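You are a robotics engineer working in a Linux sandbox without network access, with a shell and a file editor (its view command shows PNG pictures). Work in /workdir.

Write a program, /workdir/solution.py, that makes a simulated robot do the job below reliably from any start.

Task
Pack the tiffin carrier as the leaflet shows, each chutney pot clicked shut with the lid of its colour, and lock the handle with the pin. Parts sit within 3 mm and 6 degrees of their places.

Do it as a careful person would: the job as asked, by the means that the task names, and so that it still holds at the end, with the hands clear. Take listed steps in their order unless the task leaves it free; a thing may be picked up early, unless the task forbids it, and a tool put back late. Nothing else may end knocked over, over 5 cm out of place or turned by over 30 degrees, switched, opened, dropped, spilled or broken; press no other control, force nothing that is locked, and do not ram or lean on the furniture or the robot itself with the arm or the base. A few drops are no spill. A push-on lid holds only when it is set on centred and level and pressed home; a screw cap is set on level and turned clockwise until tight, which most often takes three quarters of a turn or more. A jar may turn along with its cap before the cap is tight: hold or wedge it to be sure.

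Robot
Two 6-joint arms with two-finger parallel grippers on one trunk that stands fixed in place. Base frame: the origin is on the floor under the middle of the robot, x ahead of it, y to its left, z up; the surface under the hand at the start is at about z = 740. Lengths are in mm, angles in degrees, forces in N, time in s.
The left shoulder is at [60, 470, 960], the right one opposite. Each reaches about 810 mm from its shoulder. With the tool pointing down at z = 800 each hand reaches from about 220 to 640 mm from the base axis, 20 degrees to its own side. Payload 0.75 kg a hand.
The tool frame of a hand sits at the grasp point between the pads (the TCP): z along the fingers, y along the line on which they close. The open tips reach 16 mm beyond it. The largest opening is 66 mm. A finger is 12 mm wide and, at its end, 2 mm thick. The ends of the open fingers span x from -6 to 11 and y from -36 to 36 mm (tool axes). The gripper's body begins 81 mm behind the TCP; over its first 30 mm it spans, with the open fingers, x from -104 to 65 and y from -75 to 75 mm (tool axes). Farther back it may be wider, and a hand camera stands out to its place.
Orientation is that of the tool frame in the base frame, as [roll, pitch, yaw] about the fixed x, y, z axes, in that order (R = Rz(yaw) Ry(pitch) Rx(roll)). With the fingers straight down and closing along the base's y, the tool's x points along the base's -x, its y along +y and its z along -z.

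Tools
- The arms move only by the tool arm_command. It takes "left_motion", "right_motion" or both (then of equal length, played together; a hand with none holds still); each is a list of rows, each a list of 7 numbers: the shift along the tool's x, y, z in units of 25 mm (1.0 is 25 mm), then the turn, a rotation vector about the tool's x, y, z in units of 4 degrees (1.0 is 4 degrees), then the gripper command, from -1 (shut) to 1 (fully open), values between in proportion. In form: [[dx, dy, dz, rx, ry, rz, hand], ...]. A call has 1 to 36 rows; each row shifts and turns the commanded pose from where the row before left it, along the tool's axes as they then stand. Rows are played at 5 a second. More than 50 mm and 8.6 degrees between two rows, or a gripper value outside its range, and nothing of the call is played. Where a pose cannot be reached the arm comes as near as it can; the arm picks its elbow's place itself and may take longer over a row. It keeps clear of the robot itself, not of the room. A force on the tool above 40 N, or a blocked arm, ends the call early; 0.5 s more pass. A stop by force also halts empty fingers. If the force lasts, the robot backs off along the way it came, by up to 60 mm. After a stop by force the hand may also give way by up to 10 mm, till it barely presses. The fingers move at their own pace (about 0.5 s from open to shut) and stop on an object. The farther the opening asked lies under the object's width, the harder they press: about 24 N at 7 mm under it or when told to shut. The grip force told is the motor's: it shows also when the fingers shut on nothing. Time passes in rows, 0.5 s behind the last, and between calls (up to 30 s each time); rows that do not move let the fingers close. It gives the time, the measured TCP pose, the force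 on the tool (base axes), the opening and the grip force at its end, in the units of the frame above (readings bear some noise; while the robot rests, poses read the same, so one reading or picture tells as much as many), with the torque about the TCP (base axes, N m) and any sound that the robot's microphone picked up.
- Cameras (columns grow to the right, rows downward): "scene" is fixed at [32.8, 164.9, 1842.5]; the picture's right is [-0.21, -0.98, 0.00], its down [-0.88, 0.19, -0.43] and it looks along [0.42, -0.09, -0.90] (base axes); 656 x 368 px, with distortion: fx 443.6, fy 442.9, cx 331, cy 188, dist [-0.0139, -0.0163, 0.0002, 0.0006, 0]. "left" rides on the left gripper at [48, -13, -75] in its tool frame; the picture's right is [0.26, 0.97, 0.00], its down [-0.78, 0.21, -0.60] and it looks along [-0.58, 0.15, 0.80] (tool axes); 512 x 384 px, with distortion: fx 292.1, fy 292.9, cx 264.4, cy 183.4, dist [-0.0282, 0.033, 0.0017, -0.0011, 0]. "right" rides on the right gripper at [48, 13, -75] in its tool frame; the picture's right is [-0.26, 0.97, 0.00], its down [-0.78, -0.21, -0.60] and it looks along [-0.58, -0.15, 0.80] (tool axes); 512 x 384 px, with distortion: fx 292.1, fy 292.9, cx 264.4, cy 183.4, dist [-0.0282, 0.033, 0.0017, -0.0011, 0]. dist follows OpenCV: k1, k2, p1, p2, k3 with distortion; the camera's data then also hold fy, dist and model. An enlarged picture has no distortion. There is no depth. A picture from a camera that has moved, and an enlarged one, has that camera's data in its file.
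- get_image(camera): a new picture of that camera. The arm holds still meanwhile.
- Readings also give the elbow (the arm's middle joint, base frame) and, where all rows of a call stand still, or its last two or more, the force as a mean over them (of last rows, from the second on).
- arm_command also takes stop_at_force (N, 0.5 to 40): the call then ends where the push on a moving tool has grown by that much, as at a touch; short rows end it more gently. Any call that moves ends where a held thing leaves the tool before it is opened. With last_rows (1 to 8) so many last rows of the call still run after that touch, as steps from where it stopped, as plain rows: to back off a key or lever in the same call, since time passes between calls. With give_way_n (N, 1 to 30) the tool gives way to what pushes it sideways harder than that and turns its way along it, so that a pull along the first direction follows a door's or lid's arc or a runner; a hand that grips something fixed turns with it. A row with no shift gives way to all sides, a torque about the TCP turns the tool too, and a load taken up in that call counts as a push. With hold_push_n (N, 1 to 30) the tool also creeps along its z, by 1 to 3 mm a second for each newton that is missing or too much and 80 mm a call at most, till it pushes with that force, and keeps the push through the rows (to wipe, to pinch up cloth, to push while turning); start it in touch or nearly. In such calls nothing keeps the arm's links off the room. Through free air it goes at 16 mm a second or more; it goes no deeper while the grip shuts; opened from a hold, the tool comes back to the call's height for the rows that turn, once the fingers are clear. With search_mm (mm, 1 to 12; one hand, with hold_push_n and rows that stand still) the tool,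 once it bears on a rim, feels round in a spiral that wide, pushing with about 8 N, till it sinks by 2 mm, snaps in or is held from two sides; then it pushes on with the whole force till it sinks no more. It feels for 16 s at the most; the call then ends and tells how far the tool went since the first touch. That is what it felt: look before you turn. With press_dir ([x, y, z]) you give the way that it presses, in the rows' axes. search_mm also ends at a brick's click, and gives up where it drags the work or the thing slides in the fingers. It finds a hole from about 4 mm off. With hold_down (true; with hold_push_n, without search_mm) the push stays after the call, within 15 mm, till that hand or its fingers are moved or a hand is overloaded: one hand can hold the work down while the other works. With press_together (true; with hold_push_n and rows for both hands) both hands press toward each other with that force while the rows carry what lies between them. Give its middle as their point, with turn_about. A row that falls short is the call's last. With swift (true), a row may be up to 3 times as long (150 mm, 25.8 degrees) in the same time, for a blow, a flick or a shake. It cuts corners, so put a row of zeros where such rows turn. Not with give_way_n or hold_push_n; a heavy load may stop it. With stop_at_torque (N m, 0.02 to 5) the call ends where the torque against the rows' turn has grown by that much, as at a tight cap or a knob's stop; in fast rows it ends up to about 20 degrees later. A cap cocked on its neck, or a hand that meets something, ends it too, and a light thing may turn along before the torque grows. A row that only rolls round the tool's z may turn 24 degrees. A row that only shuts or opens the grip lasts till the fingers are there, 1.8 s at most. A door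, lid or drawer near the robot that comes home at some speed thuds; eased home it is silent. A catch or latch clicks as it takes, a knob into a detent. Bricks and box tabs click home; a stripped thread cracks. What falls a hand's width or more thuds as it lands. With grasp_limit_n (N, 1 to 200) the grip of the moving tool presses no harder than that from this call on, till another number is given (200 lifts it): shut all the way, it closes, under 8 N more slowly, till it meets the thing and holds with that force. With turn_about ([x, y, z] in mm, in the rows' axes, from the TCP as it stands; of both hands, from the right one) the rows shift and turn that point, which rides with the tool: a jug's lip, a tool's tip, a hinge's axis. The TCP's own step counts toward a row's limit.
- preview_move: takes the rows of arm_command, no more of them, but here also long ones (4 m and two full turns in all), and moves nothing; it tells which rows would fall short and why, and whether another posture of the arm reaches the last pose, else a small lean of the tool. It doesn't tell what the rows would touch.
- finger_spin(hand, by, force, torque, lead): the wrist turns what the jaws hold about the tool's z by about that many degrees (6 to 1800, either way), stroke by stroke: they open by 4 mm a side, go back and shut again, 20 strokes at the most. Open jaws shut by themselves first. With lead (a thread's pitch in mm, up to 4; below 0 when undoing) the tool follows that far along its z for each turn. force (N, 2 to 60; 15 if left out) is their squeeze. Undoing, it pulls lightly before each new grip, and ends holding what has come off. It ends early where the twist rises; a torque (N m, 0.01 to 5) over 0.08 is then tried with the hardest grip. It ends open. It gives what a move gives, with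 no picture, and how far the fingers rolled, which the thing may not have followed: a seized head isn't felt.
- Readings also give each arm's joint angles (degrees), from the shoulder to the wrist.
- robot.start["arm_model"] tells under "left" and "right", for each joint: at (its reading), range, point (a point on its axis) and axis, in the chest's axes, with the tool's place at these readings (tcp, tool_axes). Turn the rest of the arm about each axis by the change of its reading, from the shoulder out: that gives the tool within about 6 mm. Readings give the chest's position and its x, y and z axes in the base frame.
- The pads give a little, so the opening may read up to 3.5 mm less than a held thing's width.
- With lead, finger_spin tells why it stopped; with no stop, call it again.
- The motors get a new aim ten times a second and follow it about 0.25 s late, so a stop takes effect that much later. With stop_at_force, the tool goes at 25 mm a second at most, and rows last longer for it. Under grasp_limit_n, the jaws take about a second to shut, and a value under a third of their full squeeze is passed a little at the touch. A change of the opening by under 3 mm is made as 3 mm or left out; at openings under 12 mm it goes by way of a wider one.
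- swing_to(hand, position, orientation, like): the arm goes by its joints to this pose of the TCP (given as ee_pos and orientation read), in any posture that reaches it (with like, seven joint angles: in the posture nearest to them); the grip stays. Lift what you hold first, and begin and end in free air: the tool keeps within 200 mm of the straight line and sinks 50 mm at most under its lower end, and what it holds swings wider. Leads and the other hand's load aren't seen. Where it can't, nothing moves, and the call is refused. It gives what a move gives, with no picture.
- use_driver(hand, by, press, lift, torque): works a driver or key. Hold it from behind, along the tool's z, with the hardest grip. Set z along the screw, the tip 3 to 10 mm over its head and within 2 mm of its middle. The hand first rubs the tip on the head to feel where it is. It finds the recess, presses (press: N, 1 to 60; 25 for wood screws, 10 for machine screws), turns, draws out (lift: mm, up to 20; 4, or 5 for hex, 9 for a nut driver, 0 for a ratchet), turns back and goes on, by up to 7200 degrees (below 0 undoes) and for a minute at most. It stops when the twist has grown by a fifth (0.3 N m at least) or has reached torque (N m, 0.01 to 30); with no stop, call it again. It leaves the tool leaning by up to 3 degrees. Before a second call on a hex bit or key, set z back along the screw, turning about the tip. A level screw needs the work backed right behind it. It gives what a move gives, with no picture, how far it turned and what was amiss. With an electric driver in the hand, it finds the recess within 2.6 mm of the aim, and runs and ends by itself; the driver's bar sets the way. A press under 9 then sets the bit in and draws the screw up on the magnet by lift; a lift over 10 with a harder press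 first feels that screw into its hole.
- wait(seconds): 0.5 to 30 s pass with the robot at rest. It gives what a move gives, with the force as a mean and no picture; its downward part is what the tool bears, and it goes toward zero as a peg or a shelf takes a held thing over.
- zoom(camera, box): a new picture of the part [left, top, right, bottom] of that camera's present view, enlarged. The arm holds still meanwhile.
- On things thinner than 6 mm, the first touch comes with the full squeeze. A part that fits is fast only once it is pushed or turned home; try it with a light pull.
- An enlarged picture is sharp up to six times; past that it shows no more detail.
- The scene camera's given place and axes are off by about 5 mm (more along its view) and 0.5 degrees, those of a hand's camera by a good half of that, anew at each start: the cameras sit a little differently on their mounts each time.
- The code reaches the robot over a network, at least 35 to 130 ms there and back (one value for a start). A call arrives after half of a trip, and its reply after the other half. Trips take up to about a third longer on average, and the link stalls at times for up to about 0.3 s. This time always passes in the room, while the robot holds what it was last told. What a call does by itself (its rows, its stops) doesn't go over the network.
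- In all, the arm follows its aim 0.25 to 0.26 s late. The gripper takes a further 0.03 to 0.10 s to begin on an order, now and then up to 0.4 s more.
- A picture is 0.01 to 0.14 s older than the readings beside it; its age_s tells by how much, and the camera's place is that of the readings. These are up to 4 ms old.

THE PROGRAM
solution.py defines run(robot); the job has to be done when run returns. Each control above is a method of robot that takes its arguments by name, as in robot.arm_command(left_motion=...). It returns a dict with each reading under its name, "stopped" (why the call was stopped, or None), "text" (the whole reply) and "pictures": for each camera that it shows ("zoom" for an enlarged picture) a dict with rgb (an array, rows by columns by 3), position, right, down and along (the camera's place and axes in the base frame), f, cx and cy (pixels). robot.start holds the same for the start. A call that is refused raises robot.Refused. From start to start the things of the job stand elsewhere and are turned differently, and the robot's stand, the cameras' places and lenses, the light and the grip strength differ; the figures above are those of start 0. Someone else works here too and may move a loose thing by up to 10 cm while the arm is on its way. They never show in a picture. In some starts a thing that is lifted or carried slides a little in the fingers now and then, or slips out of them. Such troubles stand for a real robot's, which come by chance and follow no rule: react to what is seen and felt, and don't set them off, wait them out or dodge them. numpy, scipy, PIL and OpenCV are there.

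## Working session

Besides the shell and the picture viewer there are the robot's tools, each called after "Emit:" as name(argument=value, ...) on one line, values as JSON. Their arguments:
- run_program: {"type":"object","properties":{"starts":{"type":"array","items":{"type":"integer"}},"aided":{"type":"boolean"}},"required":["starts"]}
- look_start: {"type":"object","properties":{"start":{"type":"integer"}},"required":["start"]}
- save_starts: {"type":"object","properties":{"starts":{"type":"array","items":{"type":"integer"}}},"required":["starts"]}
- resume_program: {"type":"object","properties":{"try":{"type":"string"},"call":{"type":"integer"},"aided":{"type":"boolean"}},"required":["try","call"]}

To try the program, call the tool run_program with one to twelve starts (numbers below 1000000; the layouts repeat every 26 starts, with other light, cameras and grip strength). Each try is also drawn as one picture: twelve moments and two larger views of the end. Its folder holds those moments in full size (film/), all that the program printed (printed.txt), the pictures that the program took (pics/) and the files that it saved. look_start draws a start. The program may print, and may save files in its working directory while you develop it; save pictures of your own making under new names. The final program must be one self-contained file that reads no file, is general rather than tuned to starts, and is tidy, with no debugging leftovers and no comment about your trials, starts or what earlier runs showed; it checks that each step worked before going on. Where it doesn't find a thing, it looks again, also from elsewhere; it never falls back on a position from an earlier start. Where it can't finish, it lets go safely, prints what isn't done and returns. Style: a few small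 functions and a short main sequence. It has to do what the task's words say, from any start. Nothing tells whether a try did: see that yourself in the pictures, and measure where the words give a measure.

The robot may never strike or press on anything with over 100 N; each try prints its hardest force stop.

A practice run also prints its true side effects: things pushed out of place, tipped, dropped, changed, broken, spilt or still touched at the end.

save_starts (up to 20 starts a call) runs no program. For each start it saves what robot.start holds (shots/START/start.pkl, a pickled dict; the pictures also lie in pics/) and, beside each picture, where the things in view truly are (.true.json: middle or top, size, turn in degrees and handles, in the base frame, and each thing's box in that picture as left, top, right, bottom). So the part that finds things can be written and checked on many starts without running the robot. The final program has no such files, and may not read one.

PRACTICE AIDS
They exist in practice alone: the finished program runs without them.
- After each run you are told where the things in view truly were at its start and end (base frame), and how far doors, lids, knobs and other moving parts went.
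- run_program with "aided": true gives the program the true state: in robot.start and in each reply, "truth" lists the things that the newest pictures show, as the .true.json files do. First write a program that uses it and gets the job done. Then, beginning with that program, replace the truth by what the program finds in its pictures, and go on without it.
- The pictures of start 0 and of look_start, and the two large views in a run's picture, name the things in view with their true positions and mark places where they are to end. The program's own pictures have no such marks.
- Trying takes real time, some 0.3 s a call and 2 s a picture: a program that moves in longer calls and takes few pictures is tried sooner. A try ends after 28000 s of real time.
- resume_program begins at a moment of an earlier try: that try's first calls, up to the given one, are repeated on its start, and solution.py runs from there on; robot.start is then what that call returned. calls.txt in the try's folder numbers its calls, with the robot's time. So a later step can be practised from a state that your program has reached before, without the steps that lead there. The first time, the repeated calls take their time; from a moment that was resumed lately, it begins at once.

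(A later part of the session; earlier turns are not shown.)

View /workdir/tmp/a.png

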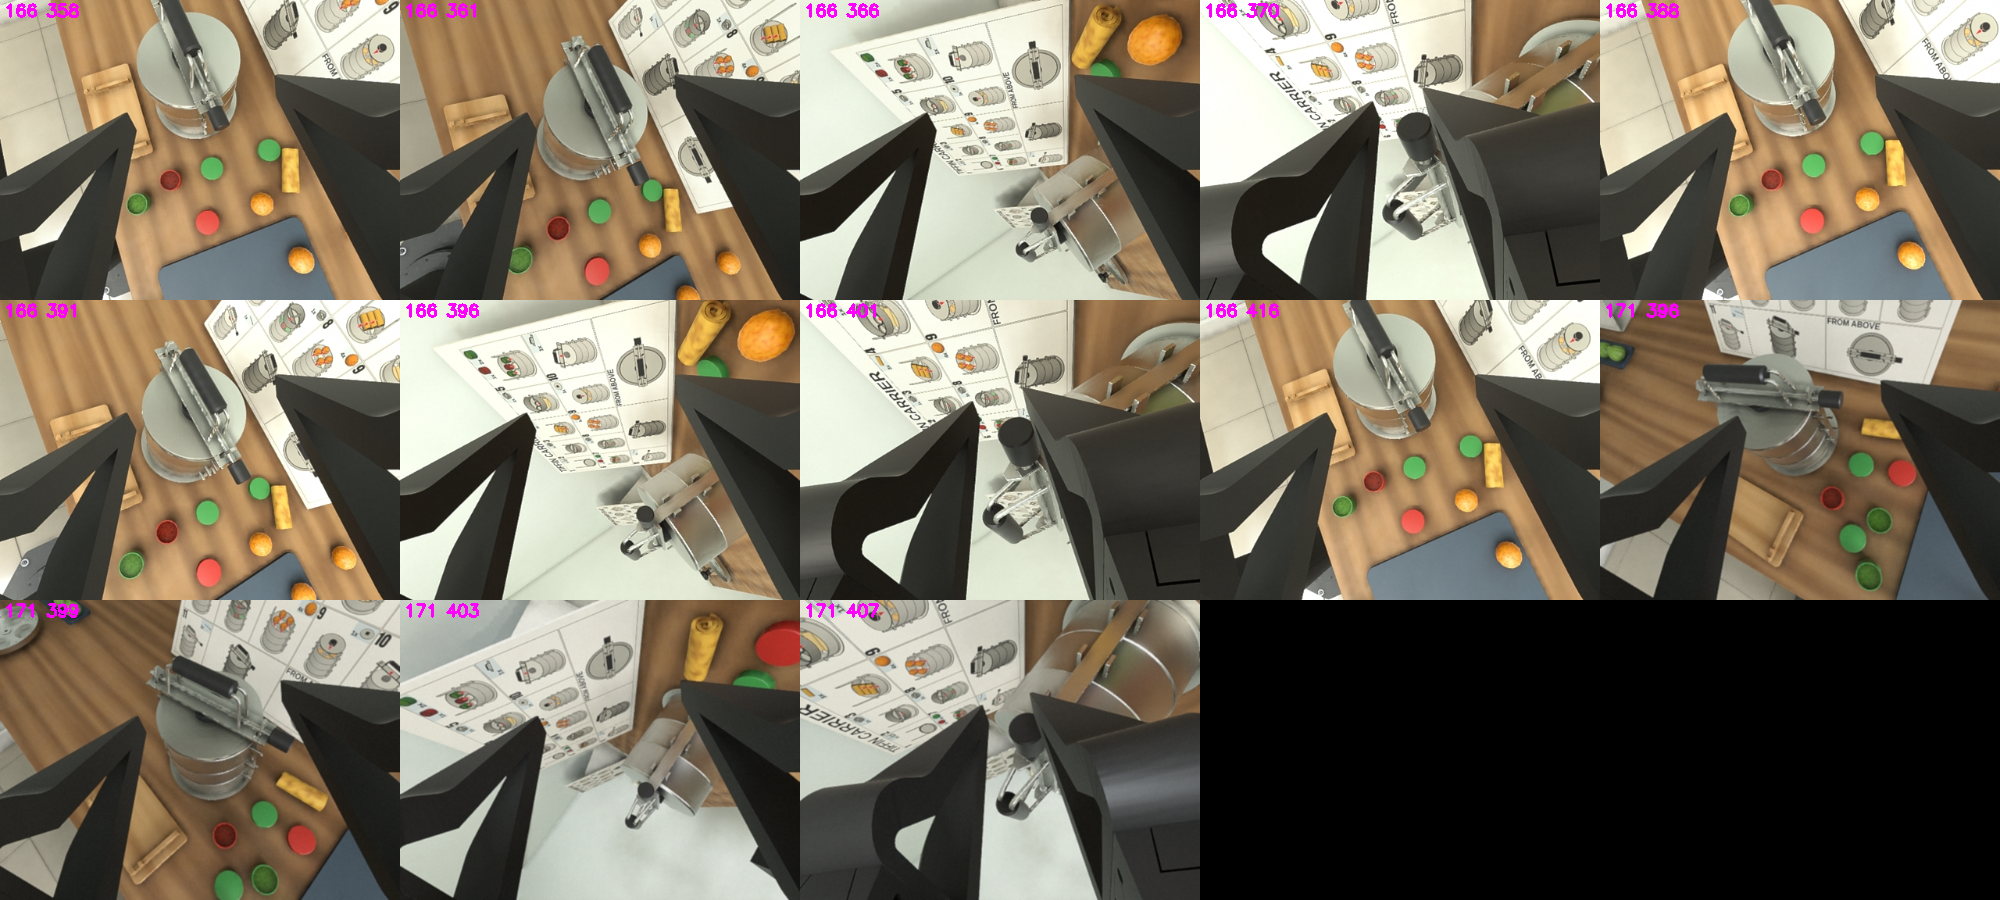

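```bash
cd /workdir; ls; wc -l src/*.py; cat src/b_arm.py
```

```text
__pycache__
bak
dev
pics
runs
shots
solution.py
src
start0
tmp
  108 src/a_geo.py
  188 src/b_arm.py
  119 src/c_view.py
  148 src/d_shapes.py
  156 src/e_fit.py
  169 src/f_world.py
  300 src/g_plan.py
  239 src/h_look.py
  293 src/i_hand.py
  178 src/j_job.py
 1898 total

# ---------------------------------------------------------------- arms

UPPER_ARM, FOREARM, HAND = np.array([59.55, 0.0, 300.0]), 300.0, 199.7
JOINT_LOW = np.array([-120.0, -80.0, 24.0, -125.0, 11.0, -168.0])
JOINT_HIGH = np.array([120.0, 69.3, 168.0, 125.0, 121.0, 168.0])
SPARE = np.array([1, 0.2, 1, 1, 1, 1])
DITHER = np.array([0.5, 1.2, -0.7, 0.7, 0.7, 0.7])
FADING = np.vstack([np.linspace([1.4] * 6, [0.4, 0.4, 0.1, 0.4, 0.4, 1], 14), np.linspace(1.0, 0.5, 5)[:, None] * np.eye(6)[5]])
FRICTION = np.array([0.1, 0.85, 0.35, 0.2, 0.3, 0.2])
STIFFNESS = np.array([1.2, 4.3, 3.5, 0.45, 1.0, 0.1])
FLEX = 0.2
WIDEST = 66.0
PICTURE, FOCAL = np.array([512, 384]), 292.0


def forward(q):
    """The tool's pose relative to the shoulder at these joint angles."""
    return (turn(Z * q[0]) @ turn(Y * q[1]) @ shift(UPPER_ARM) @ turn(Y * q[2]) @ shift(Z * FOREARM)
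            @ turn(Z * q[3]) @ turn(Y * q[4]) @ turn(Z * q[5]) @ shift(Z * HAND))


def inverse(T):
    """The elbow-up joint angles for a tool pose relative to the shoulder; out of reach, those of the stretched arm."""
    w = T[:3, 3] - HAND * T[:3, 2]
    upper, crank = np.linalg.norm(UPPER_ARM), np.arctan2(UPPER_ARM[0], UPPER_ARM[2])
    cos = np.clip((w @ w - upper ** 2 - FOREARM ** 2) / (2 * upper * FOREARM), -1, 1)
    bend = np.arccos(cos)
    lift = np.arctan2(np.hypot(w[0], w[1]), w[2]) - np.arctan2(FOREARM * np.sin(bend), upper + FOREARM * cos)
    q = np.degrees([np.arctan2(w[1], w[0]), lift - crank, bend + crank])
    M = (turn(Z * q[0]) @ turn(Y * (q[1] + q[2]))).T @ T
    wrist = [np.arctan2(M[1, 2], M[0, 2]), np.arccos(np.clip(M[2, 2], -1, 1)), np.arctan2(M[2, 1], -M[2, 0])]
    return np.r_[q, np.degrees(wrist)]


def sag(q):
    """By how much gravity bends each soft joint beyond its command; FLEX times that more goes unread."""
    upper, fore = np.sin(np.radians([q[1] + 11, q[1] + q[2]]))
    return np.array([0.0, 0.7 * upper + 0.7 * fore, 0.45 * fore, 0.0, 0.0, 0.0])


class Arm:
    """One arm with its calibration (joint offsets, camera mount, shoulder pose, focal length) and its camera's tint."""

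    SIGMA = np.array([1, .7, .7, 2.5, 2.5, 2.5, .4, .4, .4, 3, 3, 4, .5, .5, 4, 4, 3, .003])

    def __init__(self, robot, name):
        self.robot, self.name = robot, name
        self.side = 1.0 if name == "left" else -1.0
        self.shoulder = np.array([60.0, 470.0 * self.side, 960.0])
        self.mount = frame([48, -13 * self.side, -75], [-0.58, 0.155 * self.side, 0.80], [0.259 * self.side, 0.966, 0])
        self.calibration, self.tint, self.snapped = np.zeros(len(self.SIGMA)), np.ones(3, np.float32), False
        self.read(robot.start)
        self.wish, self.command, self.bias = self.q.copy(), self.q - sag(self.q), np.zeros(6)
        self.jaws, self.way, self.load, self.plan, self.hold = WIDEST, [], None, None, None

    def read(self, reply):
        T = shift(reply[self.name + "_ee_pos"] - self.shoulder)
        T[:3, :3] = Rotation.from_euler("xyz", reply[self.name + "_orientation"], degrees=True).as_matrix()
        self.q, self.opening, self.reply = inverse(T), reply[self.name + "_opening"], reply
        self.snapped |= bool(re.search("heard.*(snap|click)", reply["text"]))

    def base(self):
        return shift(self.shoulder + self.calibration[14:17]) @ turn([*self.calibration[12:14], 0])

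    def tool(self, q=None):
        """Where the tool truly is at these joint readings, by default the present ones."""
        q = self.q if q is None else q
        return self.base() @ forward(q + self.calibration[:6] + FLEX * sag(q))

    def lens(self):
        """The camera's pose in the tool's frame."""
        return shift(self.calibration[9:12]) @ self.mount @ turn(self.calibration[6:9])

    def joints(self, T, spare=0.0):
        """The joint readings at which the tool is truly at T, or None if it cannot get there."""
        q = inverse(inv(self.base()) @ T) - self.calibration[:6]
        q -= FLEX * sag(q)
        return q if np.all((q > JOINT_LOW + spare * SPARE) & (q < JOINT_HIGH - spare * SPARE)) else None

    def toward(self, T):
        """The joint readings for T, or, where that is just out of reach, for T leaning a little outward."""
        axis = unit(np.cross(T[:3, 2], T[:3, 3] - self.shoulder))
        for degrees in np.arange(0, 5, 0.25):
            if (q := self.joints(spun(T, degrees * axis), -1.0)) is not None:
                return q
        raise Trouble(f"the {self.name} arm cannot reach")

    def pressing(self, q, newtons):
        """The joint readings to aim at, so that a tool that is held up at q presses straight down."""
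        levers = np.array([(forward(q + step) - forward(q))[2, 3] for step in np.eye(6)]) / np.radians(1000)
        return q - newtons * levers / STIFFNESS

    def mirrored(self, q):
        return np.array(q, float) * [self.side, 1, 1, self.side, 1, self.side]

    def send(self, commands, **options):
        """Plays these joint commands as rows; a call that ends early raises Trouble."""
        for start in range(0, len(commands), 36):
            part = list(np.minimum(commands[start:start + 36], JOINT_HIGH + 2 * SPARE))
            poses = [forward(q) for q in [self.command] + part]
            steps = [inv(A) @ B for A, B in zip(poses, poses[1:])]
            rows = [[*map(float, S[:3, 3] / 25), *map(float, twist(S) / 4), 2 * self.jaws / WIDEST - 1] for S in steps]
            try:
                self.read(self.robot.arm_command(**{self.name + "_motion": rows}, **options))
                self.command, why = part[-1], self.reply["stopped"]
            except self.robot.Refused as refusal:
                why = refusal
            if why is not None:
                self.command, self.wish = self.q - sag(self.q), self.q.copy()
                self.resync()
                raise Trouble(f"the {self.name} arm stopped: {why}")

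    def resync(self):
        """Sets the robot's commanded pose anew, so that it and the one kept here agree."""
        T = forward(self.command)
        like = np.insert(self.mirrored(self.command) * [-1, 1, 1, -1, 1, -1], 2, 0.0)
        try:
            self.read(self.robot.swing_to(
                hand=self.name, position=(T[:3, 3] + self.shoulder).tolist(), like=like.tolist(),
                orientation=Rotation.from_matrix(T[:3, :3]).as_euler("xyz", degrees=True).tolist()))
        except self.robot.Refused:
            pass

    def follow(self, path, dither=0.0):
        """Passes through these joint readings, a row each. Dither frees the joints from their friction."""
        shakes = DITHER * dither * (-1.0) ** np.arange(len(path))[:, None]
        pushes = FRICTION * np.clip(np.diff([self.wish, *path], axis=0) / 0.1, -1, 1) * (0.4 if np.any(dither) else 1.0)
        extras = [*(pushes + shakes), 0 if np.any(dither) else pushes[-1], 0]
        self.wish = path[-1]
        self.send([q - sag(q) + self.bias + extra for q, extra in zip([*path, path[-1], path[-1]], extras)])

    def travel(self, *stops, mm=32.0):
        """Moves by the joints through these readings, gently at both ends."""
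        fine = np.vstack([np.linspace(a, b, int(abs(a - b).max() / 3) + 2) for a, b in zip([self.wish, *stops], stops)])
        steps = [inv(forward(a)) @ forward(b) for a, b in zip(fine, fine[1:])]
        run = np.r_[0, np.cumsum([max(np.linalg.norm(S[:3, 3]) / mm, np.linalg.norm(twist(S)) / 6.5) for S in steps])]
        n = int(run[-1]) + 3
        at = np.cumsum(np.minimum(np.minimum(np.arange(1, n + 1), np.arange(n, 0, -1)), 2.5))
        self.follow(list(np.column_stack([np.interp(at / at[-1] * run[-1], run, angles) for angles in fine.T])))

    def line(self, *stops, mm=10.0, dither=1.0):
        """Moves the tool straight through these poses; with dither it ends by letting that die away."""
        path = [self.toward(P) for A, B in zip([self.tool(self.wish), *stops], stops) for P in between(A, B, mm, 3.0)]
        if abs(np.diff([self.wish] + path, axis=0)).max() > 30:
            raise Trouble(f"the {self.name} arm cannot go straight there")
        fading = FADING if dither else FADING[:0]
        self.follow(path + [path[-1]] * len(fading), dither * np.vstack([np.ones((len(path), 6)), fading]))

    def miss(self, point=0 * Z):
        """From where this point of the tool is to where it should be."""
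        return carry(self.tool(self.wish), point) - carry(self.tool(), point)

    def settle(self, T, within=0.7, height=2.5, point=0 * Z):
        """Brings the tool to T in free air, its point this near across and in height, and learns the joints' bias."""
        least = np.inf
        for attempt in range(8):
            self.line(T)
            least = min(least, np.linalg.norm(self.miss()))
            if np.linalg.norm(self.miss(point) / [within, within, height]) < 1 + 0.1 * attempt:
                return
            if least > 7 and attempt >= 2:
                self.bias = np.zeros(6)
                raise Trouble(f"something is in the {self.name} hand's way")
            self.bias = np.clip(self.bias + np.clip(self.wish - self.q, -0.6, 0.6) / (2 + attempt / 2), -1, 1)

    def press(self, newtons):
        """Pushes straight down on what the tool touches, and eases off again."""
        shares = (0.1, 0.2, 0.4, 0.6, 0.8, 0.9, 1, 1, 1, 0.6, 0.3, 0)
        self.send([self.pressing(self.q, k * newtons) - sag(self.q) + self.bias for k in shares])
        self.wish = self.q.copy()

    def holding(self):
        return self.load is not None and self.opening > 0.5 * self.plan.grip.width

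    def set_jaws(self, opening, force=200.0):
        self.jaws = float(np.clip(opening, 0, WIDEST))
        self.send([self.command] * 2, grasp_limit_n=force)

    def look(self, point=None, radius=0.0):
        """The camera's view; given a point, an enlarged view of what lies within this radius of it."""
        centre = half = PICTURE / 2
        if point is not None:
            *across, depth = carry(inv(self.tool() @ self.lens()), point)
            half = half * np.clip(FOCAL * radius / depth / half[1], 0.25, 1)
            centre = np.clip(centre + FOCAL * np.array(across) / depth, half, PICTURE - half)
        reply = self.robot.zoom(camera=self.name, box=[int(round(edge)) for edge in (*(centre - half), *(centre + half))])
        return View(self, reply["pictures"]["zoom"])
```

```bash
cd /workdir; cat src/j_job.py
```

```text
# ---------------------------------------------------------------- the job

def leaflet(world):
    """The leaflet's steps in their order: which kind of part goes where."""
    carrier, ribbed, wells, quartered = world.things[:4]
    yield TINS[0], Target(shift(Z * SEAT), carrier)
    for y in (LANE, -LANE, 0):
        yield ROLL, Target(shift([0, y, TIN_FLOOR + ROLL.rest]), ribbed, carrier)
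    yield TINS[1], Target(shift(Z * PITCH), ribbed, carrier)
    for colour, x in (("green", -WELL), ("green", WELL), ("red", 0)):
        yield POTS[colour], Target(shift([x, 0, TIN_FLOOR]), wells)
    for colour in ("green", "red"):
        for pot in world.of(POTS[colour]):
            yield CAPS[colour], Target(shift(Z * CAP_HEIGHT), pot)
    yield TINS[2], Target(shift(Z * PITCH), wells, carrier)
    for x, y in itertools.product((-QUARTER, QUARTER), repeat=2):
        yield LADDOO, Target(shift([x, y, TIN_FLOOR + LADDOO.rest]), quartered, carrier)
    yield LID, Target(shift(Z * PITCH), quartered, carrier)
    yield HANDLE, Target(shift(Z * HANDLE_HEIGHT), carrier)
    yield PIN, Target(shift(Z * HOLE_HEIGHT), carrier)


def misfit(thing, target, across=None, turned=4.5):
    """How far a thing is from its place: 1 is as far as is let pass."""
    shape, worst = thing.shape, 0.0
    across = across or (np.array([2.6, 4.0]) if shape is PIN else 2.4 if shape.small or shape is HANDLE else 1.9)
    tilted = np.inf if shape in (ROLL, LADDOO, PIN) else 1.5 if shape in (LID, *TINS) else 4.5
    for off in (inv(pose) @ thing.pose for pose in target.poses()):
        tilt, yaw = np.degrees(np.arccos(np.clip([off[2, 2], abs(off[0, 0])], -1, 1)))
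        worst = max(worst, np.hypot(*off[:2, 3] / across), off[2, 3] / 3.5, tilt / tilted, yaw / turned * bool(shape.period))
    return worst


def seated(world, thing, target):
    """Whether a part is in its place, a pot's lid with a click; each correction widens what is let pass."""
    if thing.shape in CAPS.values():
        return world.packer.snapped and misfit(thing, target) < 2
    return misfit(thing, target) < 1 + 0.12 * thing.corrections


def inspect(world, arm, thing, target):
    """Measures how a part sits in the carrier; raises Trouble if it is not about in its place."""
    shape, carrier = thing.shape, world.carrier
    view = look_at(world, arm, carry(target.pose(), 0.7 * PIN_HEAD if shape is PIN else shape.middle), 240)
    if thing is not world.top():
        sight_stack(world, view, 3.0)
    views, look, yaw = [into_tin(world, view) if shape.small else view], against_steel(shape), 3 * bool(shape.period)
    fitted = lambda T: fit(views, look, T, [4, 4, 3, 3, 3, yaw], reach=7.0)
    pose, share = fitted(target.pose())
    if shape is PIN and share < 0.58:
        pose, share = max((fitted(target.pose() @ shift(-X * out)) for out in range(0, 65, 8)), key=lambda pair: pair[1])
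    if not convincing(shape, share):
        raise Trouble(f"the {thing.name} is not to be seen in its place")
    if pose[2, 2] > np.cos(np.radians(1.5 if shape is LID else 8 if shape in TINS else 4)):
        pose = fit(views, look, upright(pose[:3, 3], yaw_of(pose)), [3, 3, 2, 0, 0, yaw], reach=4.0)[0]
    thing.pose = pose
    if thing is world.top() and abs((pose - target.pose())[2, 3]) < 8:
        thing.pose = upright([*pose[:2, 3], target.pose()[2, 3]], yaw_of(pose))
        offset, tilt = sight_seat(world, arm, thing)
        if offset is not None:
            world.move_stack(carrier, shift((pose - carrier.pose)[:3, 3] * [1, 1, 0] - offset) @ carrier.pose)
        sight_posts(world, view, POSTS, [0.2, 0.2, 0, 0, 0, 0.7], [turn(Z * degrees) for degrees in range(-4, 5, 2)])
        thing.pose = pose if shape is LID else pose @ turn(tilt)


def move(world, thing, target):
    """Makes the next move of a thing: into its place, or to a spot where it can be taken better. Gives the arm."""
    thing.corrections += inside(world, thing.pose)
    shape, goal = thing.shape, target.pose()
    slight = misfit(thing, target, 9, 2 if shape is PIN else 10) < 1 and shape not in (*POTS.values(), *CAPS.values())
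    if slight and shape is ROLL:
        coax(world, world.packer, thing, target)
        return world.packer
    if slight:
        thing.pose = shift((thing.pose - goal)[:3, 3] * [1, 1, 0]) @ goal
    plan = best_plan(world, thing, goal, "slide") if slight else plan_for(world, thing, goal)
    if plan.grip is None:
        raise Trouble(f"no grip reaches the {thing.name}")
    arm = plan.arm
    park(world, world.other(arm))
    if shape is PIN:
        sight_closed(world, arm)
    if slight:
        slide(world, plan, thing, target)
        return arm
    take(world, plan, thing)
    if plan.target is goal:
        (insert_pin if shape is PIN else put)(world, arm, target)
        thing.pose = target.pose()
    else:
        lay_down(world, arm, plan.target)
        thing.pose = upright([*thing.pose[:2, 3], TABLE + shape.rest], yaw_of(thing.pose))
        arm.set_jaws(WIDEST)
        sight(arm.look(), thing)
    return arm


def finish(world, arm, thing, target):
    """Checks a part that lies in the carrier, and clicks it shut if it is a pot's lid."""
    inspect(world, arm, thing, target)
    if thing.shape in CAPS.values() and not arm.snapped and misfit(thing, target) < 2:
        click_shut(world, arm, thing)
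        inspect(world, arm, thing, target)
    if seated(world, thing, target):
        thing.pose, thing.packed = upright([*thing.pose[:2, 3], target.pose()[2, 3]], yaw_of(thing.pose)), True


def empty_hand(world, arm):
    """Draws the hand out, and lays what it holds back where it came from, or else where that is easiest."""
    for attempt in range(5):
        try:
            if arm.load and not arm.holding():
                arm.load.pose, arm.load = arm.tool() @ arm.hold, None
            withdraw(arm)
            if arm.load:
                arm.hold = inv(arm.plan.grip.pose) if attempt else arm.hold
                spots = [*free_spots(world, arm.load, arm, attempt), arm.plan.source] if attempt > 1 else [arm.load.home]
                spot = min(spots, key=lambda pose: Plan(world, arm, arm.load, pose, pose, [arm.plan.grip]).risk)
                lay_down(world, arm, spot, look=not attempt)
            return
        except MISHAPS as why:
            print(why)


def next_part(world, shape):
    """The loose part of this kind to go on with: one that is in the carrier, else the easiest to get."""
    return min((thing for thing in world.of(shape) if not thing.packed), key=lambda thing: (
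        np.inf if thing.pose is None else -1 if inside(world, thing.pose)
        else 300 * thing.troubles + np.linalg.norm(thing.pose[:3, 3] - world.packer.shoulder)))


def pack(world, shape, target):
    """Brings one part of this kind into its place; after trouble it looks again and tries anew."""
    world.packer.snapped, lost = False, None
    for _ in range(20):
        arm, thing = world.packer, lost or next_part(world, shape)
        try:
            if lost or thing.pose is None:
                find_again(world, thing)
                if thing.pose is None or shape.small or not inside(world, thing.pose):
                    find_carrier(world)
                lost, thing = None, next_part(world, shape)
            if thing.pose is None:
                raise Trouble(f"the {thing.name} is not in sight")
            if not seated(world, thing, target):
                arm = move(world, thing, target)
            if inside(world, thing.pose):
                park(world, world.other(arm))
                finish(world, arm, thing, target)
            if thing.packed:
                return
        except MISHAPS as why:
            print(why)
            lost, thing.troubles = thing, thing.troubles + 1
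            for arm in world.arms:
                empty_hand(world, arm)
            if thing.troubles > 7 or any(arm.load for arm in world.arms):
                break
    raise Trouble(f"the {shape.name} could not be packed")


def run(robot):
    world = World(robot)
    try:
        survey(world)
        for shape, target in leaflet(world):
            pack(world, shape, target)
    except MISHAPS as why:
        print(f"Stopped: {why}. Not packed:", ", ".join(thing.name for thing in world.things if not thing.packed))
    else:
        print("The carrier is packed and its handle is locked.")
    for arm in world.arms:
        try:
            park(world, arm)
        except Trouble as why:
            print(why)
```

```bash
cd /workdir; cat src/i_hand.py
```

```text
# ---------------------------------------------------------------- taking and setting down

class Target:
    """Where a part is to go: a pose in the frame of the thing that is to bear it, or else on the table.

    A part that has play on its bearer is also kept true to the carrier, and aimed halfway between the two.
    """

    def __init__(self, place, base=None, carrier=None):
        self.place, self.base, self.carrier = place, base, carrier

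    def poses(self):
        frames = [upright([*thing.pose[:2, 3], self.base.pose[2, 3]], yaw_of(thing.pose)) for thing in (self.base, self.carrier) if thing]
        return [T @ self.place for T in frames or [np.eye(4)]]

    def pose(self):
        return blend(self.poses()[0], self.poses()[-1], 0.5)


def creep(shape):
    """How far a part comes to rest beside where the packing hand lets it go."""
    return np.array([-0.5, 0.6, 0]) * (shape in (LID, *TINS))


def approach(world, arm, way):
    """Takes the hand to the outer end of a way that it is to go in by."""
    route(world, arm, arm.toward(way[-1]))
    arm.resync()
    arm.settle(way[-1], 3.0, 6.0)
    arm.way = way


def withdraw(arm):
    """Draws the hand out from wherever it is on its way in."""
    way, arm.way, arm.wish = arm.way, [], arm.q.copy()
    gone = lambda T: np.linalg.norm((T - way[0])[:3, 3])
    rest = [T for T in way if gone(T) > gone(arm.tool()) + 3]
    for stops, mm in ((rest[:1], 4.0), (rest[1:], 10.0)):
        if stops:
            arm.line(*stops, mm=mm, dither=0)


def grasp(world, plan, thing):
    """Closes the hand on the thing as planned, looking at it twice on the way."""
    arm, grip, thing.pose = plan.arm, plan.grip, plan.source
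    along = lambda offsets: [shift(offset) @ thing.pose @ grip.pose for offset in offsets]
    offsets, packed = way_in(world, thing.pose, grip, plan.way), inside(world, thing.pose)
    look = lambda: sight_stack(world, arm.look(), 2.0) if packed else sight(arm.look(), thing)
    arm.jaws = WIDEST
    approach(world, arm, along(offsets))
    look()
    arm.jaws = max(grip.width + (4 if packed else 9), 11)
    arm.line(*along(offsets)[-2:0:-1])
    arm.settle(along(offsets)[1], 1.2, 4.0)
    look()
    arm.way = along(offsets)
    arm.line(arm.way[0], mm=5.0)
    for _ in range(3):
        if 1.5 < abs(arm.miss()[2]) < 7:
            arm.line(shift(Z * arm.miss()[2] / 2) @ arm.way[0])
            arm.wish = arm.toward(arm.way[0])
    if np.linalg.norm(arm.miss()) > 7:
        raise Trouble(f"something is in the way at the {thing.name}")
    arm.set_jaws(0, grip.force)
    thing.home = thing.home if packed and thing.home is not None else thing.pose
    arm.load, arm.plan, arm.hold, arm.way = thing, plan, inv(arm.tool()) @ thing.pose, along(plan.way)


def take(world, plan, thing):
    """Lifts the thing as planned and measures how it sits in the fingers."""
    fresh = thing.shape.small or not inside(world, thing.pose)
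    grasp(world, plan, thing)
    withdraw(plan.arm)
    sight_load(plan.arm, plan.arm.look(), fresh)


def slide(world, plan, thing, target):
    """Takes a part that lies a little beside its place, and slides it there without lifting it out."""
    arm = plan.arm
    grasp(world, plan, thing)
    arm.hold[1, 3] = inv(plan.grip.pose)[1, 3]
    try:
        if arm.holding():
            arm.settle(shift((target.pose() - arm.tool() @ arm.hold)[:3, 3] * [1, 1, 0] + Z - creep(thing.shape)) @ arm.tool(), 0.5, 3.0)
    finally:
        release(arm)


class Placing:
    """The way by which the load in this hand goes to a target, kept up to date by looking."""

    def __init__(self, world, arm, target):
        self.world, self.arm, self.target, thing = world, arm, target, arm.load
        self.grip = copy.copy(arm.plan.grip)
        self.grip.pose, self.grip.drop = inv(arm.hold), self.grip.drop if target.base else min(self.grip.drop, 1)
        near = around(world.obstacles(thing), target.pose()[:3, 3], 350)
        _, pose, self.offsets = rate(world, arm, thing, self.grip, target.pose(), near, False, 4.0, -2.0)
        if pose is None:
            raise Trouble(f"the {thing.name} cannot be set down as it is held")
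        self.variant = inv(target.pose()) @ pose
        approach(world, arm, [self.tool(offset) for offset in self.offsets])

    def tool(self, offset=0 * Z):
        return shift(offset + Z * self.grip.drop) @ self.target.pose() @ self.variant @ inv(self.arm.hold)

    def align(self):
        """Looks at the load, and at the carrier and the pot where they are to bear it."""
        view, base = self.arm.look(), self.target.base
        sight_load(self.arm, view)
        if base:
            sight_stack(self.world, past_load(view), 1.5)
        if base and base.shape in POTS.values():
            pose, share = fit([into_tin(self.world, past_load(view))], base.shape, base.pose, [0.7, 0.7, 0.3, 0, 0, 0], reach=2.0)
            base.pose = pose if convincing(base.shape, share) else base.pose
        self.arm.way = [self.tool(offset) for offset in self.offsets]


def lower(arm, T, brink, play, along):
    """Lowers the load from its brink to the tool pose T; where it bears too early, it tries beside that."""
    across = np.cross(Z, along)
    for tries, aside in enumerate((0 * along, 1.5 * along, -1.5 * along, 1.5 * across, -1.5 * across, 3 * along, -3 * along)):
        arm.settle(shift(aside + Z * brink) @ T)
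        for height in [brink - 15, 12, 0] if brink > 30 else [brink - 15, 0] if brink > 15 else [0]:
            stops = [shift(aside + Z * height) @ T]
            if not height:
                stops.append(arm.tool(arm.pressing(arm.toward(stops[0]), 2.5)))
            arm.line(*stops, mm=6.0)
            if (arm.tool() - T)[2, 3] > (height + 6 if height else play + 0.4 * tries):
                break
        else:
            return
        brink = brink if height else min(brink, (arm.tool() - T)[2, 3] + 8)
    raise Trouble(f"the {arm.load.name} does not go down into its place")


def release(arm, fall=0.0, play=4.0):
    """Lets go of the load and draws the hand back."""
    arm.set_jaws(max(arm.plan.grip.width + play, 12))
    arm.load.pose, arm.load = shift(-Z * fall) @ arm.tool() @ arm.hold, None
    arm.way = [shift((arm.tool() - arm.way[0])[:3, 3] * [1, 1, 0]) @ T for T in arm.way]
    withdraw(arm)


def lay_down(world, arm, pose, look=True):
    """Lays the load down at this pose outside the carrier. Fingers that lie flat under it are drawn out level."""
    placing = Placing(world, arm, Target(pose))
    if look:
        placing.align()
    arm.line(*arm.way[-2:0:-1], placing.tool(), mm=5.0)
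    ahead = placing.tool()[:3, 2]
    flat = abs(placing.tool()[2, 1]) > 0.6
    back = -45 * unit(ahead * [1, 1, 0]) if flat else -25 * ahead
    arm.way = [placing.tool(offset) for offset in (0 * Z, back, back + 20 * Z)]
    release(arm, placing.grip.drop, 28 if flat else 4)


def put(world, arm, target):
    """Sets the load into the carrier, lets go and draws back."""
    shape, placing = arm.load.shape, Placing(world, arm, target)
    tips = world.carrier.pose[2, 3] + POST_TOP - target.pose()[2, 3]
    brink = tips - 30 if shape in TINS else tips + 7 if shape is HANDLE else 13
    placing.align()
    arm.line(*(placing.tool(offset) for offset in placing.offsets[::-1] if offset[2] > max(brink, 24) + 5),
             placing.tool(Z * max(brink, 24)))
    placing.align()
    if placing.grip.drop:
        arm.line(placing.tool(Z * 6), mm=5.0)
        arm.settle(placing.tool(), 0.8, 2.5)
    else:
        play = 8 if shape in CAPS.values() else 0.6 if shape is LID else 4.5
        lower(arm, placing.tool(-creep(shape)), brink, play, world.carrier.pose[:3, 0])
    if shape is TINS[0] and np.linalg.norm(pull := nearer(world, arm)) >= 10:
        before = arm.tool()
        arm.line(shift(pull) @ arm.tool(arm.wish), mm=3.0)
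        pulled = shift((arm.tool() - before)[:3, 3] * [1, 1, 0])
        world.move_stack(world.carrier, pulled @ world.carrier.pose)
    release(arm, placing.grip.drop)


def fingertips_over(world, arm, thing, height):
    """Brings the closed fingers in over a part of this height; gives the tool pose at which their tips touch it."""
    top, best = shift(Z * height) @ upright(thing.pose[:3, 3], yaw_of(thing.pose)), (2.5, None, None)
    near = around(world.obstacles(thing), top[:3, 3], 250)
    for lean, tilt in itertools.product(range(-30, 46, 10), range(-30, 31, 10)):
        grip = Grip(np.eye(4), 16, lean, 0, 0, tilt)
        tips = carry(grip.pose, box([-4, 8], [0], [16]))
        grip.pose = shift(-tips[tips[:, 2] < tips[:, 2].min() + 0.1].mean(0)) @ grip.pose
        risk, pose, offsets = rate(world, arm, thing, grip, top, near, False, best[0] - 3 * grip.cost)
        best = best if pose is None else (risk + 3 * grip.cost, pose @ grip.pose, offsets)
    _, T, offsets = best
    if T is None:
        raise Trouble(f"the fingers do not reach the {thing.name}")
    arm.set_jaws(0, 10)
    approach(world, arm, [shift(offset) @ T for offset in offsets])
    arm.line(*arm.way[-2:0:-1])
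    return T


def click_shut(world, arm, cap):
    """Presses a lid home on its pot with the closed fingers, as gently as will do."""
    T = fingertips_over(world, arm, cap, 9.5)
    for newtons in (14, 22, 29, 35):
        arm.settle(shift(Z * 12) @ T)
        arm.line(T, mm=4.0)
        arm.press(newtons)
        if arm.snapped:
            return withdraw(arm)
    raise Trouble(f"the {cap.name} does not click shut")


def coax(world, arm, roll, target):
    """Draws a roll that lies a little beside its place over to it, with the fingertips laid lightly on it."""
    pull = (target.pose() - roll.pose)[:3, 3] * [1, 1, 0]
    T, pull = fingertips_over(world, arm, roll, ROLL.rest), pull + 1.5 * unit(pull)
    arm.settle(shift(Z * 7) @ T, 1.0, 1.0)
    arm.line(shift(-Z * 2.5) @ T, mm=2.0)
    arm.line(shift(pull - Z * 2.5) @ T, mm=0.7)
    arm.line(shift(pull + Z * 8) @ T, mm=2.0)
    withdraw(arm)


NUDGES = [Z, 3.5 * Z, 2.5 * Y + 2 * Z, -2.5 * Y + 2 * Z, -1.5 * Z]


def feed(arm, poses, mm=1.5, within=3.3):
    """Feeds the pin on through these tool poses; tells whether its tip went freely."""
    for T in poses:
        arm.line(T, mm=mm)
        if np.linalg.norm(arm.miss(carry(arm.hold, TIP.middle))[:2]) > within:
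            return False
    return True


def caught(arm):
    """Tells by a light upward pull whether the uprights hold the pin."""
    T = arm.tool()
    arm.line(shift(Z * 14) @ T, mm=4.0)
    held = arm.miss(carry(arm.hold, PIN_HEAD))[2] > 5
    arm.line(T, mm=4.0)
    return held


def thread_pin(world, arm, target):
    """Feeds the pin through both uprights in short steps; tells whether it went home.

    Where its tip bears on an upright, the pin is drawn back a little and aimed beside that.
    Between the uprights the hand gives way sideways, so that the pin does not lever the carrier round.
    """
    def aim(out, near, far=NUDGES[0]):
        swing = turn(np.degrees(np.cross(X, far - NUDGES[0]) / (2 * POST)))
        return target.pose() @ shift(near - POST * X) @ swing @ shift((POST - out) * X) @ placing.variant @ inv(arm.hold)

    sight_tip(world, arm)
    placing, tip = Placing(world, arm, target), carry(arm.hold, TIP.middle)
    for near in NUDGES:
        arm.settle(aim(168, 0 * Z), 1.5, 1.5, tip)
        view = past_load(arm.look(carry(world.carrier.pose, [-POST, 0, HOLE_HEIGHT]), 50))
        sight_posts(world, view, HOLES, [0.7, 1.2, 1, 0, 0, 0.4], [shift(Y * y) for y in range(-4, 5, 2)])
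        arm.way = [aim(out, near) for out in (0, 25, 80, 170)]
        arm.settle(aim(164, near), 0.7, 0.7, tip)
        if feed(arm, [aim(out, near) for out in (154, 149, 145, 140, 133)]):
            break
        arm.line(aim(164, near), mm=3.0, dither=0)
    else:
        return False
    for out in (118, 85, 55, 30, 21):
        if not feed(arm, [aim(out, near)], 4.0, 4.0):
            return False
        aside = arm.miss() @ target.pose()[:3, 1]
        near = near - Y * aside * (abs(aside) > 0.8)
    for far in NUDGES:
        arm.way = [aim(out, near, far) for out in (0, 25, 80, 170)]
        arm.line(aim(21, near, far))
        if feed(arm, [aim(out, near, far) for out in (15, 11, 7)]):
            return feed(arm, [aim(1, near, far)], within=6.0) and caught(arm)
        arm.line(aim(21, near, far), mm=3.0, dither=0)
    return False


def insert_pin(world, arm, target):
    """Pushes the pin home. Where it does not get through, it is drawn out and the other hand looks at the carrier."""
    for _ in range(6):
        if thread_pin(world, arm, target):
            arm.way = [arm.tool() @ shift(-Z * back) for back in (0, 20, 50)]
            return release(arm)
        print("the pin missed a hole")
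        withdraw(arm)
        park(world, arm)
        sight_closed(world, world.other(arm))
        park(world, world.other(arm))
    raise Trouble("the pin does not find the holes")
```

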